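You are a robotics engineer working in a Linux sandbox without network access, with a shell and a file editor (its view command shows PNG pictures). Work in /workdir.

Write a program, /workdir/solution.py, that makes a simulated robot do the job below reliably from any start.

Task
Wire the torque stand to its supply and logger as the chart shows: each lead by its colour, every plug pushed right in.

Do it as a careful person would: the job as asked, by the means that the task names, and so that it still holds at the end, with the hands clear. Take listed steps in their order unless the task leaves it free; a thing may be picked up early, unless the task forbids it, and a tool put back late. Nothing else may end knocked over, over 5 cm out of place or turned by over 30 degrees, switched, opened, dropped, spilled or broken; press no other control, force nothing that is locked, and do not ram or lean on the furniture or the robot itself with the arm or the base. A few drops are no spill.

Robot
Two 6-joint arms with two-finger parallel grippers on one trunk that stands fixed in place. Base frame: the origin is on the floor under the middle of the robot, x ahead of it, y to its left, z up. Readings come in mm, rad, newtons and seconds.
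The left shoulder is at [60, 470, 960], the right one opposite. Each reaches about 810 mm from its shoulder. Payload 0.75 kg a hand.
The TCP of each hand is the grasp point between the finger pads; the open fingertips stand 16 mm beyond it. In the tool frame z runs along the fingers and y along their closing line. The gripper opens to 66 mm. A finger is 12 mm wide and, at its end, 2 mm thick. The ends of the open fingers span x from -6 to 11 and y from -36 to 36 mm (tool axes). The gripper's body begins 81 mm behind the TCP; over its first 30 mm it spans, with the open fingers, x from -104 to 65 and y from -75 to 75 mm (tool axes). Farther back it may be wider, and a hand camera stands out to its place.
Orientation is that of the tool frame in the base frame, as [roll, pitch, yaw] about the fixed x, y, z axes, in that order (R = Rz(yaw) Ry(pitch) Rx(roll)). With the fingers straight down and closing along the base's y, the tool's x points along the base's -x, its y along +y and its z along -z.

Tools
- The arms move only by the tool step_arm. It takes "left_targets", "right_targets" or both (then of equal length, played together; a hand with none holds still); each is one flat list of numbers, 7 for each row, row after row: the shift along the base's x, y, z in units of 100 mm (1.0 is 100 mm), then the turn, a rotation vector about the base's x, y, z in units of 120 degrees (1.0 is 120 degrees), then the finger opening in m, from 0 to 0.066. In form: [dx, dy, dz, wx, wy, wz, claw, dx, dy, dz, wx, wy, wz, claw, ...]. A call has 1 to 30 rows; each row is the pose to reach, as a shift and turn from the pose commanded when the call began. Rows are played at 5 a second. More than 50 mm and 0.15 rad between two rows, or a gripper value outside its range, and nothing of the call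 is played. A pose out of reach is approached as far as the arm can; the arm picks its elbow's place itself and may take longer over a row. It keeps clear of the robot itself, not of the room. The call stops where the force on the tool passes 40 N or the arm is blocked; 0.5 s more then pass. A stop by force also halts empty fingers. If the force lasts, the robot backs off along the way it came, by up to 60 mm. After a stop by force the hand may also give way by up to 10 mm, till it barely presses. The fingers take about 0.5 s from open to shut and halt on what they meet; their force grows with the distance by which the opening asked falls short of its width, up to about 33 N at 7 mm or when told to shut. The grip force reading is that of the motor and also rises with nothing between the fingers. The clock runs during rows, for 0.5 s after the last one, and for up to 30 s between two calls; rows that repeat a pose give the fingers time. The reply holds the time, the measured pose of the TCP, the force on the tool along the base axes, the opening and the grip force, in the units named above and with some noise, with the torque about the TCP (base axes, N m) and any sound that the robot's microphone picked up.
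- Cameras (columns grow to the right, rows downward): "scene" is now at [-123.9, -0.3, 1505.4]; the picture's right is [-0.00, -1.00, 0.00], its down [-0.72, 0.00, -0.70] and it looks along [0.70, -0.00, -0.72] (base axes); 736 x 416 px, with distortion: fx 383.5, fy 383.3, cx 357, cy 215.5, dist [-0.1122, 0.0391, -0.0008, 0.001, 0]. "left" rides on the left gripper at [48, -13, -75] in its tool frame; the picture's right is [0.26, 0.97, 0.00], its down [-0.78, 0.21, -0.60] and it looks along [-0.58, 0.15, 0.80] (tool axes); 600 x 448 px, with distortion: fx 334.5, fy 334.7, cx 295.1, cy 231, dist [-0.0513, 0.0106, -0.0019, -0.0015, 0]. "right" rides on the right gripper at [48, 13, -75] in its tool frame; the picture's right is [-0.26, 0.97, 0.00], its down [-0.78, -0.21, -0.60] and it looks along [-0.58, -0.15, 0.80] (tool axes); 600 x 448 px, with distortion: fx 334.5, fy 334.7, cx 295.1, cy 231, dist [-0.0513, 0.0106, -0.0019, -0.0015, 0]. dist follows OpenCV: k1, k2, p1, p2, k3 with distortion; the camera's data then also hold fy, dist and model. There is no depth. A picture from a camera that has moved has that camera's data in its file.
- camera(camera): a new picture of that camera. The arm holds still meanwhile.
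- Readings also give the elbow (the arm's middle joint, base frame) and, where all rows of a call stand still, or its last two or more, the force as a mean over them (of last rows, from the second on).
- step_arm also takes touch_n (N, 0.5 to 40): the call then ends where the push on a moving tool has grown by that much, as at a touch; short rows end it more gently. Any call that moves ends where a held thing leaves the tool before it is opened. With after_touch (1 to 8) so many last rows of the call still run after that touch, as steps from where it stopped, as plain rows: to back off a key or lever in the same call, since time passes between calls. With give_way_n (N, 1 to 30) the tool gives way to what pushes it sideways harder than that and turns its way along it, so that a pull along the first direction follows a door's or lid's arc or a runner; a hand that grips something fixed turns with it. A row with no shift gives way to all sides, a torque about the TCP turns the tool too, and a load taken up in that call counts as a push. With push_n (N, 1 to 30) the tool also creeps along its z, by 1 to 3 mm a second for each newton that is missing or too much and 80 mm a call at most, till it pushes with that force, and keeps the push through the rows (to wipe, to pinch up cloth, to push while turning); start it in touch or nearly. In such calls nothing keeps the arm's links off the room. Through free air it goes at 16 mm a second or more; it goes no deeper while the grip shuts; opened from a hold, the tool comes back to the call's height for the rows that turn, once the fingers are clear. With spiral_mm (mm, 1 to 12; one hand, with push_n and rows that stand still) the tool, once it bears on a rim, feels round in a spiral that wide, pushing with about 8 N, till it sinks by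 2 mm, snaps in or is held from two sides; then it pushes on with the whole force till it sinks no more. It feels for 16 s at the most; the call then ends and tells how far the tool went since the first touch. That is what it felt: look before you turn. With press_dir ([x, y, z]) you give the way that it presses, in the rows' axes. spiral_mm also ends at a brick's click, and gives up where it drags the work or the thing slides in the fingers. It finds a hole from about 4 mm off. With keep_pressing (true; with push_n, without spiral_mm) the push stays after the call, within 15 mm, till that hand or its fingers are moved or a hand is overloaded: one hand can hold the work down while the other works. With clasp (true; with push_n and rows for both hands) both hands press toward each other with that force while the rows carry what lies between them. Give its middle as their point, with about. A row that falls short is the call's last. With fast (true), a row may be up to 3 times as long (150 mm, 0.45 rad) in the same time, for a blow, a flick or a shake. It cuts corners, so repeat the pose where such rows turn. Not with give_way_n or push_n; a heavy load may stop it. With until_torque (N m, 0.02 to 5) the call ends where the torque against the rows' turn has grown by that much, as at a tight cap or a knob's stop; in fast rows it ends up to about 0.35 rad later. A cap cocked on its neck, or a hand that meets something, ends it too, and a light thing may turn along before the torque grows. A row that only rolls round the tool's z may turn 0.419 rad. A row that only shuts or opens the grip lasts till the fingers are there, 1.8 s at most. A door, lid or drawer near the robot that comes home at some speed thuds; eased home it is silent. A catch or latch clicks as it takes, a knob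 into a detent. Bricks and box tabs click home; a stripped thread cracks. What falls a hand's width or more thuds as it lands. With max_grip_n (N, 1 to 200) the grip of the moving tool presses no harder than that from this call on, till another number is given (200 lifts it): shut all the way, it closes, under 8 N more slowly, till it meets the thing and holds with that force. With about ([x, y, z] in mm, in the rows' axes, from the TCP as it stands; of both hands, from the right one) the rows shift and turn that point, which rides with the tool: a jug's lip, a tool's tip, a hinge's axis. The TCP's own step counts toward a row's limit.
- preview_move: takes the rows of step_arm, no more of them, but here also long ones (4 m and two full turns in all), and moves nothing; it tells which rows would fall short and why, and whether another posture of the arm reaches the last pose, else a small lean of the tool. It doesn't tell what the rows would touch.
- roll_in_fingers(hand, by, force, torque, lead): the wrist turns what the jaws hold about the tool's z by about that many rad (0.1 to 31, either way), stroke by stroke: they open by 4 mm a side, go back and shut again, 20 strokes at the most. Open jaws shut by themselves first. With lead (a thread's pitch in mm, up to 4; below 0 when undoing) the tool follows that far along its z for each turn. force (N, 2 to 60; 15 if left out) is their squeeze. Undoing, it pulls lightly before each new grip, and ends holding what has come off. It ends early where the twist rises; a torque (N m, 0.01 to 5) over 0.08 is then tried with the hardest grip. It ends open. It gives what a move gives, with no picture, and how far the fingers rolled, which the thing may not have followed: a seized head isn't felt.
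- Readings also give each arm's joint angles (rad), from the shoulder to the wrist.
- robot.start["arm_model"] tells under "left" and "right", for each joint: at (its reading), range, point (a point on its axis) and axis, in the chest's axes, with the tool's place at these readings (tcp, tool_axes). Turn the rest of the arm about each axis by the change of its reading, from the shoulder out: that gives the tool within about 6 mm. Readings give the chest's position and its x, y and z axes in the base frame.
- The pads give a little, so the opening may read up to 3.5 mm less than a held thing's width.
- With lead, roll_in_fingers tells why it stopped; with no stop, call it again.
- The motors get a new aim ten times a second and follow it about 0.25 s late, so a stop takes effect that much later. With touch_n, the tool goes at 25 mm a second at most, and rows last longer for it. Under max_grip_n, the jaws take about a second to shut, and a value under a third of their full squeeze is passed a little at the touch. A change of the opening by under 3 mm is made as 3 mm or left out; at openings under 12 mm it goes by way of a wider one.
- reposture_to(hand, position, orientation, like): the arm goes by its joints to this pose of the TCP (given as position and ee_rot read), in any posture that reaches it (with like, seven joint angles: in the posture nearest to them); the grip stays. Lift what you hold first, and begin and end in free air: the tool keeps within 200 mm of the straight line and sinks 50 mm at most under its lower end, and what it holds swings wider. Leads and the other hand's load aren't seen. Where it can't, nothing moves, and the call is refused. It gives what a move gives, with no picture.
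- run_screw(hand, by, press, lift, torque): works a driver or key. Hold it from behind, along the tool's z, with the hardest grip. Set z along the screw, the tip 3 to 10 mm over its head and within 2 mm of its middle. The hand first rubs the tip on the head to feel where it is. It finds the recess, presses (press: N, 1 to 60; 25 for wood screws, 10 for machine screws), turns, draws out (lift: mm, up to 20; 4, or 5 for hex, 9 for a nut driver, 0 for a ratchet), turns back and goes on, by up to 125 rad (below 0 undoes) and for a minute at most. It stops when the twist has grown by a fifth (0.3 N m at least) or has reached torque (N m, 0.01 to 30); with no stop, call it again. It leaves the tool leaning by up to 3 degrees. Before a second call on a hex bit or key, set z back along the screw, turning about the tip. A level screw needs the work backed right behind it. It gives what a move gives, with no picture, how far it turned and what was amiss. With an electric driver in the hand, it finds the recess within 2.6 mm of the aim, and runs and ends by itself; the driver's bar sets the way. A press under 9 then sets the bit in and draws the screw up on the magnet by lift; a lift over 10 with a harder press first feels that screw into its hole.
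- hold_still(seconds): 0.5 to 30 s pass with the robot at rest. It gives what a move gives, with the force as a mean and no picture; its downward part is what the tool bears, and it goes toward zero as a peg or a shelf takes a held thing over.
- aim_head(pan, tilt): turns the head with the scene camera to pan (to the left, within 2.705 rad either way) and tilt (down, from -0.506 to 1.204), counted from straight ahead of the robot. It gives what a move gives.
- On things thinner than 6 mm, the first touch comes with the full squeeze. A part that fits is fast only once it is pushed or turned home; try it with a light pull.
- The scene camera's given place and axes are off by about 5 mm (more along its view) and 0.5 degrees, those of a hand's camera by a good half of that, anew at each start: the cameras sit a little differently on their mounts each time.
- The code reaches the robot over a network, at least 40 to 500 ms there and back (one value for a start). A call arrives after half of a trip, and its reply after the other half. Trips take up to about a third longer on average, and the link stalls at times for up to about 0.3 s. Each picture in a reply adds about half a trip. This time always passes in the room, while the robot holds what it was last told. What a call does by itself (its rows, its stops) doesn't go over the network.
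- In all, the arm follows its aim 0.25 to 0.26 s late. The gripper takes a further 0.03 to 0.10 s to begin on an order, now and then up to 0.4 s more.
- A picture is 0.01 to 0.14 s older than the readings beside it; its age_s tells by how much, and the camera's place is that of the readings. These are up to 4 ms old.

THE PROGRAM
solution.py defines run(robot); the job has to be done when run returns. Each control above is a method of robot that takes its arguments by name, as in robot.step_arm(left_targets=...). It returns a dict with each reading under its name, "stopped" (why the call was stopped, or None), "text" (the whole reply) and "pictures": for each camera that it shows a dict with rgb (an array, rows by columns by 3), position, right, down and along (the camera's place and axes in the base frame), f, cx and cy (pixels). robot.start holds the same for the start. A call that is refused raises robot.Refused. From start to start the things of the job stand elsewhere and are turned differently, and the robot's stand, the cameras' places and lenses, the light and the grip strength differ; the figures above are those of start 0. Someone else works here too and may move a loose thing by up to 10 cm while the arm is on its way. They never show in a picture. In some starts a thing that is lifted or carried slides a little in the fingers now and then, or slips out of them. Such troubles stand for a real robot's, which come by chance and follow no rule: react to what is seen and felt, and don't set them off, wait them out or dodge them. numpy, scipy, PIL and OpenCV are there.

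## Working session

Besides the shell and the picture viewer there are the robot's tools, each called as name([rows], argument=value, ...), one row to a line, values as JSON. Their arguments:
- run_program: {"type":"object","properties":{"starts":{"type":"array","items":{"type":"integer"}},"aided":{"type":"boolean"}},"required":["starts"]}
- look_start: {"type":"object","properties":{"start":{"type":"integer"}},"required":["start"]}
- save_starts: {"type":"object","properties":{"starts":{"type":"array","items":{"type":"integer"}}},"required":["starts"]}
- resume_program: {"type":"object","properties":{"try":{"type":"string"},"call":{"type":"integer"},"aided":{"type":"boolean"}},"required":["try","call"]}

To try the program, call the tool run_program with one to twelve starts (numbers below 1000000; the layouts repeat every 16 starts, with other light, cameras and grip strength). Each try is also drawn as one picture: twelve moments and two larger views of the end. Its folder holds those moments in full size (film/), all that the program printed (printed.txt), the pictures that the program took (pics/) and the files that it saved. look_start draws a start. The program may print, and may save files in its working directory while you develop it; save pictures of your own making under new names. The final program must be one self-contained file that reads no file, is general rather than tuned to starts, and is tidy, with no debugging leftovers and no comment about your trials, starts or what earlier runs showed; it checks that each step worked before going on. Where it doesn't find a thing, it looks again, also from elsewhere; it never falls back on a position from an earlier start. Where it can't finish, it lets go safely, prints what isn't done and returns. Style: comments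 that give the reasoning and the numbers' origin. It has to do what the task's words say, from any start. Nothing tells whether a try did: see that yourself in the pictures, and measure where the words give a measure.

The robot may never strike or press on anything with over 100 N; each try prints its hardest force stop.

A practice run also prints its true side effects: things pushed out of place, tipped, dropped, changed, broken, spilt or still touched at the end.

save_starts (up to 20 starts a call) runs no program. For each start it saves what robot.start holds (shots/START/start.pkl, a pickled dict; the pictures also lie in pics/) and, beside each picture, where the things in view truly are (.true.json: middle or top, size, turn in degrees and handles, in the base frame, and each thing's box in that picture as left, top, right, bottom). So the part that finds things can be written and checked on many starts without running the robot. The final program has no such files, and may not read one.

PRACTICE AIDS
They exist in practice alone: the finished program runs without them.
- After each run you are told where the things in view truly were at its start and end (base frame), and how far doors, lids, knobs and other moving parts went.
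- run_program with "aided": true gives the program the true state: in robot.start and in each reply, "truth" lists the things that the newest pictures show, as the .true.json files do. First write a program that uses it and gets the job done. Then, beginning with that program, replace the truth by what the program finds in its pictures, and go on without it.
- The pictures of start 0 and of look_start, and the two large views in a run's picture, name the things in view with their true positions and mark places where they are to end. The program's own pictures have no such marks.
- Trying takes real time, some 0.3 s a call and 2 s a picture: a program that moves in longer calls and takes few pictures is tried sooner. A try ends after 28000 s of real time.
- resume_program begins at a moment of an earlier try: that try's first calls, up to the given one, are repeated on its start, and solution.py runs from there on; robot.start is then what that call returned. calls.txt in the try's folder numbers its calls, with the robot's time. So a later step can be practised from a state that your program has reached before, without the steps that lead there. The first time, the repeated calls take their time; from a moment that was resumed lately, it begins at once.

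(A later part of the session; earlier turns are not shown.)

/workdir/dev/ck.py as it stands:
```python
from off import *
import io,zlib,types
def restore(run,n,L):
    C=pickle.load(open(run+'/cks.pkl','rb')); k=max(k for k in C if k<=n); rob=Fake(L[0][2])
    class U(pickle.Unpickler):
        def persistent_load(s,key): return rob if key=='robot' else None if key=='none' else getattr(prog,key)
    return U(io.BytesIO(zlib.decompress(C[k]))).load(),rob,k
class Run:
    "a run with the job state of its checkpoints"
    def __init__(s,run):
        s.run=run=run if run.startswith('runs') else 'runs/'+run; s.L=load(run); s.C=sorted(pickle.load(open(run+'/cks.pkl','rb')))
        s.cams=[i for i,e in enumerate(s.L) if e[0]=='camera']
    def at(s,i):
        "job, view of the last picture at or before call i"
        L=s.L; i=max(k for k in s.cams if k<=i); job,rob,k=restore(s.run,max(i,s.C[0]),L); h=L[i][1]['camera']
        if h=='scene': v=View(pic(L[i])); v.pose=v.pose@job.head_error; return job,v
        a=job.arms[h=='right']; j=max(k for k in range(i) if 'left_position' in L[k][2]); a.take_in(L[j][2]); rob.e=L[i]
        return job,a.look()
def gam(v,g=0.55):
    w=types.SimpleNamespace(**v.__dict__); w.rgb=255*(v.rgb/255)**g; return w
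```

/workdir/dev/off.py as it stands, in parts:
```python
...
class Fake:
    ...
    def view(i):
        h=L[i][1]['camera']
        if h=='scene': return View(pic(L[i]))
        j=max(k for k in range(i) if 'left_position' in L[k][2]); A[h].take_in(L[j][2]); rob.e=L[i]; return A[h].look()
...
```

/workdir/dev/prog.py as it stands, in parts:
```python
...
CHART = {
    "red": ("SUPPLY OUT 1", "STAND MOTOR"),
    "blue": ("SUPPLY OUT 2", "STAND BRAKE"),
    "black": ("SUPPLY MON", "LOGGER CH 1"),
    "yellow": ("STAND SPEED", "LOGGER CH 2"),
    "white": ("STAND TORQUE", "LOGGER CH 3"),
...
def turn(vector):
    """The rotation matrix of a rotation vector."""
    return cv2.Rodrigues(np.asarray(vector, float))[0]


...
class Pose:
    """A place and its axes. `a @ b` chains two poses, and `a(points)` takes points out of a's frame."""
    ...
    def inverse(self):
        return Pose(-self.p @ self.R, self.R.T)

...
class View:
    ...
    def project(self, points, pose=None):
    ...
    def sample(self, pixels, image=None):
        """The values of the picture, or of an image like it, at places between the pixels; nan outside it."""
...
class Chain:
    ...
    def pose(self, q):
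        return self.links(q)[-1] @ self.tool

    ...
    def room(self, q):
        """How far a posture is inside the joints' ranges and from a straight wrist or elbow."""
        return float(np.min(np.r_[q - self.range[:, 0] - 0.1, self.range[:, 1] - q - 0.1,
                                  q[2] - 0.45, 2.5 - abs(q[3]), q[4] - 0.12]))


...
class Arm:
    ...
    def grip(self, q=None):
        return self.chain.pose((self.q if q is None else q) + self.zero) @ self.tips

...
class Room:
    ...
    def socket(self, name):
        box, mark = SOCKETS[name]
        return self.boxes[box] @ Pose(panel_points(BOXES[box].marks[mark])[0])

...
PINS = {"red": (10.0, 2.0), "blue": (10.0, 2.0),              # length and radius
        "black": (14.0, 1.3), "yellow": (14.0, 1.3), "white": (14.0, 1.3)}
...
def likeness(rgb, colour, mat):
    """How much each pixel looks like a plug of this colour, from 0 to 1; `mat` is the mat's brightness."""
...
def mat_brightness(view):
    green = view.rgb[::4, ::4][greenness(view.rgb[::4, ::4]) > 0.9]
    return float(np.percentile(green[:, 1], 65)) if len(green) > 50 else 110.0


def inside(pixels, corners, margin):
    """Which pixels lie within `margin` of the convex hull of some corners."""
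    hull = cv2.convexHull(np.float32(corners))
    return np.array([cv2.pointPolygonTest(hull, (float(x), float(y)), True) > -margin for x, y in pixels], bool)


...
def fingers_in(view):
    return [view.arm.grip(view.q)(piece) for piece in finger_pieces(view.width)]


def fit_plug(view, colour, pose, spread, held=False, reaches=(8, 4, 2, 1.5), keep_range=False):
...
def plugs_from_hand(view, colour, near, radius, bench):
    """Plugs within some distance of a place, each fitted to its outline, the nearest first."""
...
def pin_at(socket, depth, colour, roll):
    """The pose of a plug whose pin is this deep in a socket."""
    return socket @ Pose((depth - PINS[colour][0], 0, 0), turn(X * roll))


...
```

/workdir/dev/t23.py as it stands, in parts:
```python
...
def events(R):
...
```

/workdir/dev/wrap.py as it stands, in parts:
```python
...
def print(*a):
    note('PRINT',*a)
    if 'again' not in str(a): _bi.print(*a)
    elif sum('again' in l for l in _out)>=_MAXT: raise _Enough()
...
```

View /workdir/tmp/a.png

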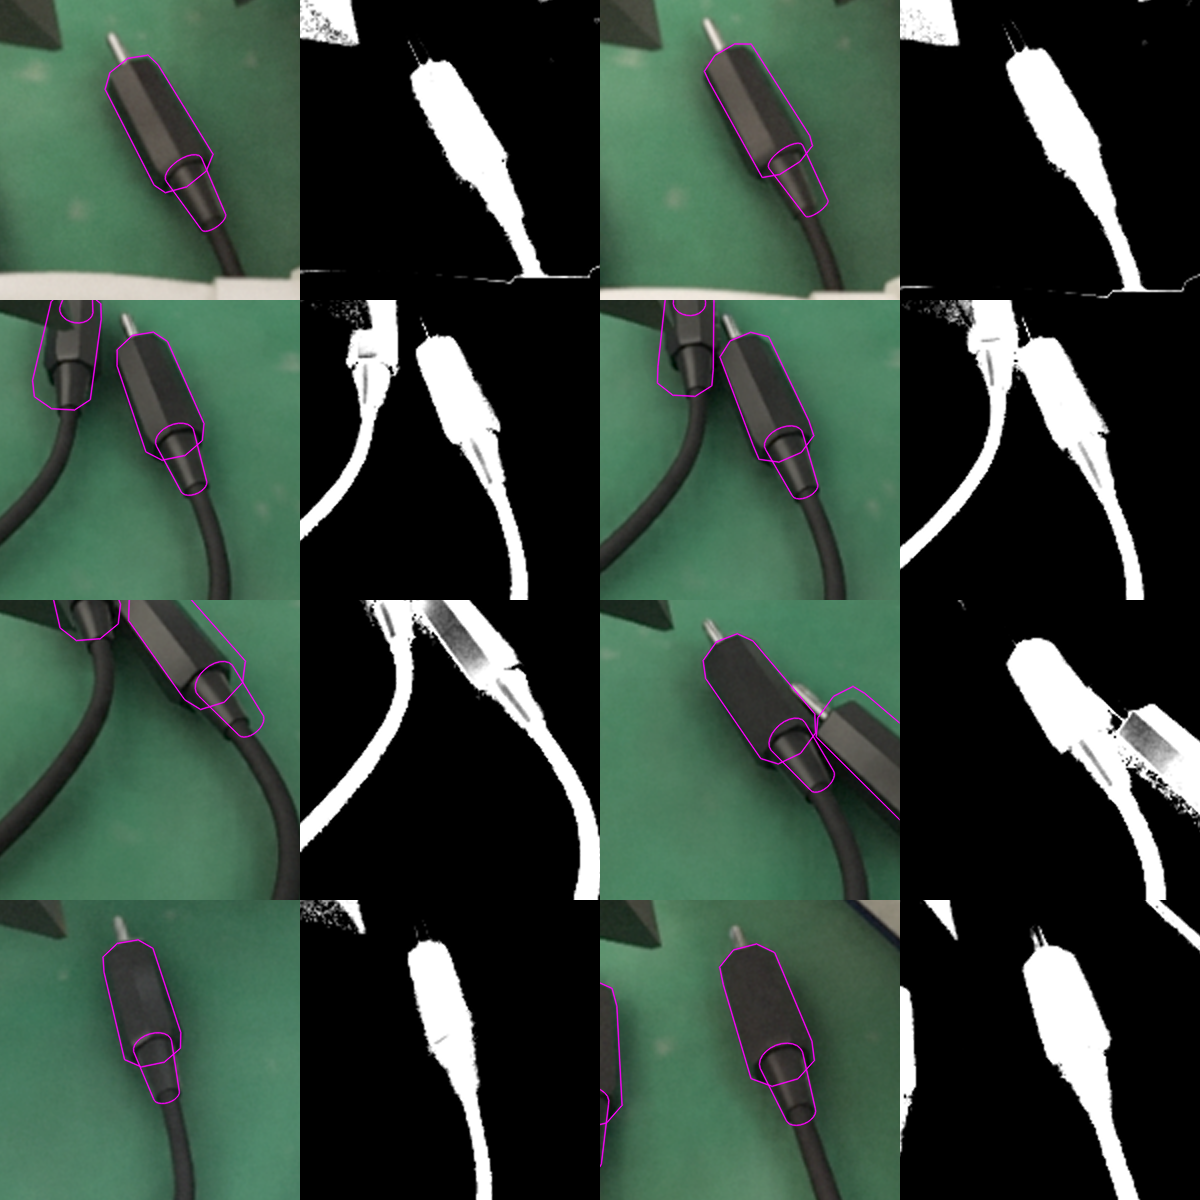

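```bash
cd /workdir; cat > dev/t27.py <<'E'
from ev import *
from t23 import events
def covering(view,colour,plug):
    mat=mat_brightness(view)
    spots=[(x,y,3.0) for x in np.arange(-26,0,2) for y in (-3.5,0,3.5)]+[(x,y,1.0) for x in np.arange(-46,-27,2) for y in (-1.2,0,1.2)]
    pixels=view.project(plug(spots))
    for f in fingers_in(view): pixels=pixels[~inside(pixels,view.project(f),2)] if view.width>16 else pixels
    rgb=np.nan_to_num(view.sample(pixels,cv2.GaussianBlur(view.rgb,(0,0),1)))
    own=likeness(rgb,colour,mat)
    return {c[:3]:int(np.sum((likeness(rgb,c,mat)>0.7)&(own<0.3))) for c in CHART if c!=colour}
def seat_gap(view,colour,name,room):
    home=pin_at(room.socket(name),PINS[colour][0],colour,0)
    fits=[fit_plug(view,colour,home@Pose((-gap,0,0),turn(X*roll)),[2,.5,.5,.2,.04,.04],reaches=(5,3,2,1.5)) for gap in (0,3,6,9) for roll in (0,.4)]
    f=max(fits,key=lambda f:f.share); return -home.inverse()(f.pose.p)[0],f.share
for run in ('020_start8','020_start12','020_start1','020_start0'):
    R=Run(run); E=events(R); names=[' '.join(l.split()[4:]).split(' [')[0] for l in open(R.run+'/out.txt') if ' == ' in l]
    snaps=[int(l.split()[0][1:-1]) for l in open(R.run+'/out.txt') if 'snap' in l]
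    for k,e in enumerate(E):
        if 'near' not in e: continue
        col=e['col']; job,v=R.at(e['hover']); P=plugs_from_hand(v,col,v.arm.grip(v.q)((0,0,65)),30,job.room.bench)
        s='hover %s'%({c:n for c,n in covering(v,col,P[0].pose).items() if n} if P else '?')
        job,v=R.at(e['loads'][0]); s+=' lifted %s'%{c:n for c,n in covering(v,col,v.arm.grip(v.q)@v.arm.load).items() if n}
        nxt=E[k+1]['at'] if k+1<len(E) else 9999; sn=[i for i in snaps if e['at']<i<nxt]
        if sn: job,v=R.at(min(i for i in R.cams if i>sn[0])); s+=' gap %.1f %.2f'%seat_gap(v,col,names[k],job.room)
        print(run[-2:],e['hover'],col,s)
E
python3 dev/t27.py
```

```text
t8 64 red hover {} lifted {} gap 1.1 0.95
t8 100 red hover {} lifted {} gap 1.7 0.95
t8 139 yellow hover {} lifted {} gap 0.5 0.99
t8 175 yellow hover {} lifted {} gap 1.0 0.95
t8 211 white hover {} lifted {'bla': 5} gap 0.3 0.30
t8 247 blue hover {} lifted {} gap 0.3 0.96
t8 304 blue hover {} lifted {} gap -0.3 0.85
t8 353 black hover {'whi': 8} lifted {'whi': 6}
12 66 red hover {} lifted {} gap 0.6 0.97
12 104 red hover {} lifted {} gap 1.2 0.93
12 138 white hover {} lifted {'bla': 5} gap -0.7 0.48
12 177 black hover {} lifted {} gap -0.4 0.80
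12 236 white hover {} lifted {}
12 315 yellow hover {} lifted {} gap 0.2 0.99
12 350 yellow hover {} lifted {} gap 1.1 0.92
12 389 blue hover {} lifted {'bla': 1, 'whi': 1}
12 409 blue hover {} lifted {} gap 1.4 0.90
12 445 black hover {} lifted {} gap 1.1 0.91
12 550 white hover {} lifted {} gap 1.3 0.46
12 586 blue hover {} lifted {} gap 1.6 0.90
t1 66 white hover {} lifted {} gap 0.7 0.26
t1 101 white hover {'yel': 10} lifted {'bla': 6, 'yel': 12} gap 2.0 0.22
t1 137 yellow hover {} lifted {} gap 1.2 0.96
t1 176 black hover {'whi': 2} lifted {}
t1 258 red hover {} lifted {} gap 0.7 0.97
t1 293 red hover {} lifted {} gap 0.7 0.95
t0 65 white hover {} lifted {} gap 1.2 0.31
t0 117 red hover {} lifted {} gap 1.1 0.98
t0 168 black hover {} lifted {'whi': 1}
t0 188 red hover {} lifted {} gap 1.2 0.96
t0 245 yellow hover {} lifted {} gap 0.7 0.94
t0 281 yellow hover {} lifted {} gap 0.1 0.98
t0 317 white hover {} lifted {} gap 1.0 0.21
```

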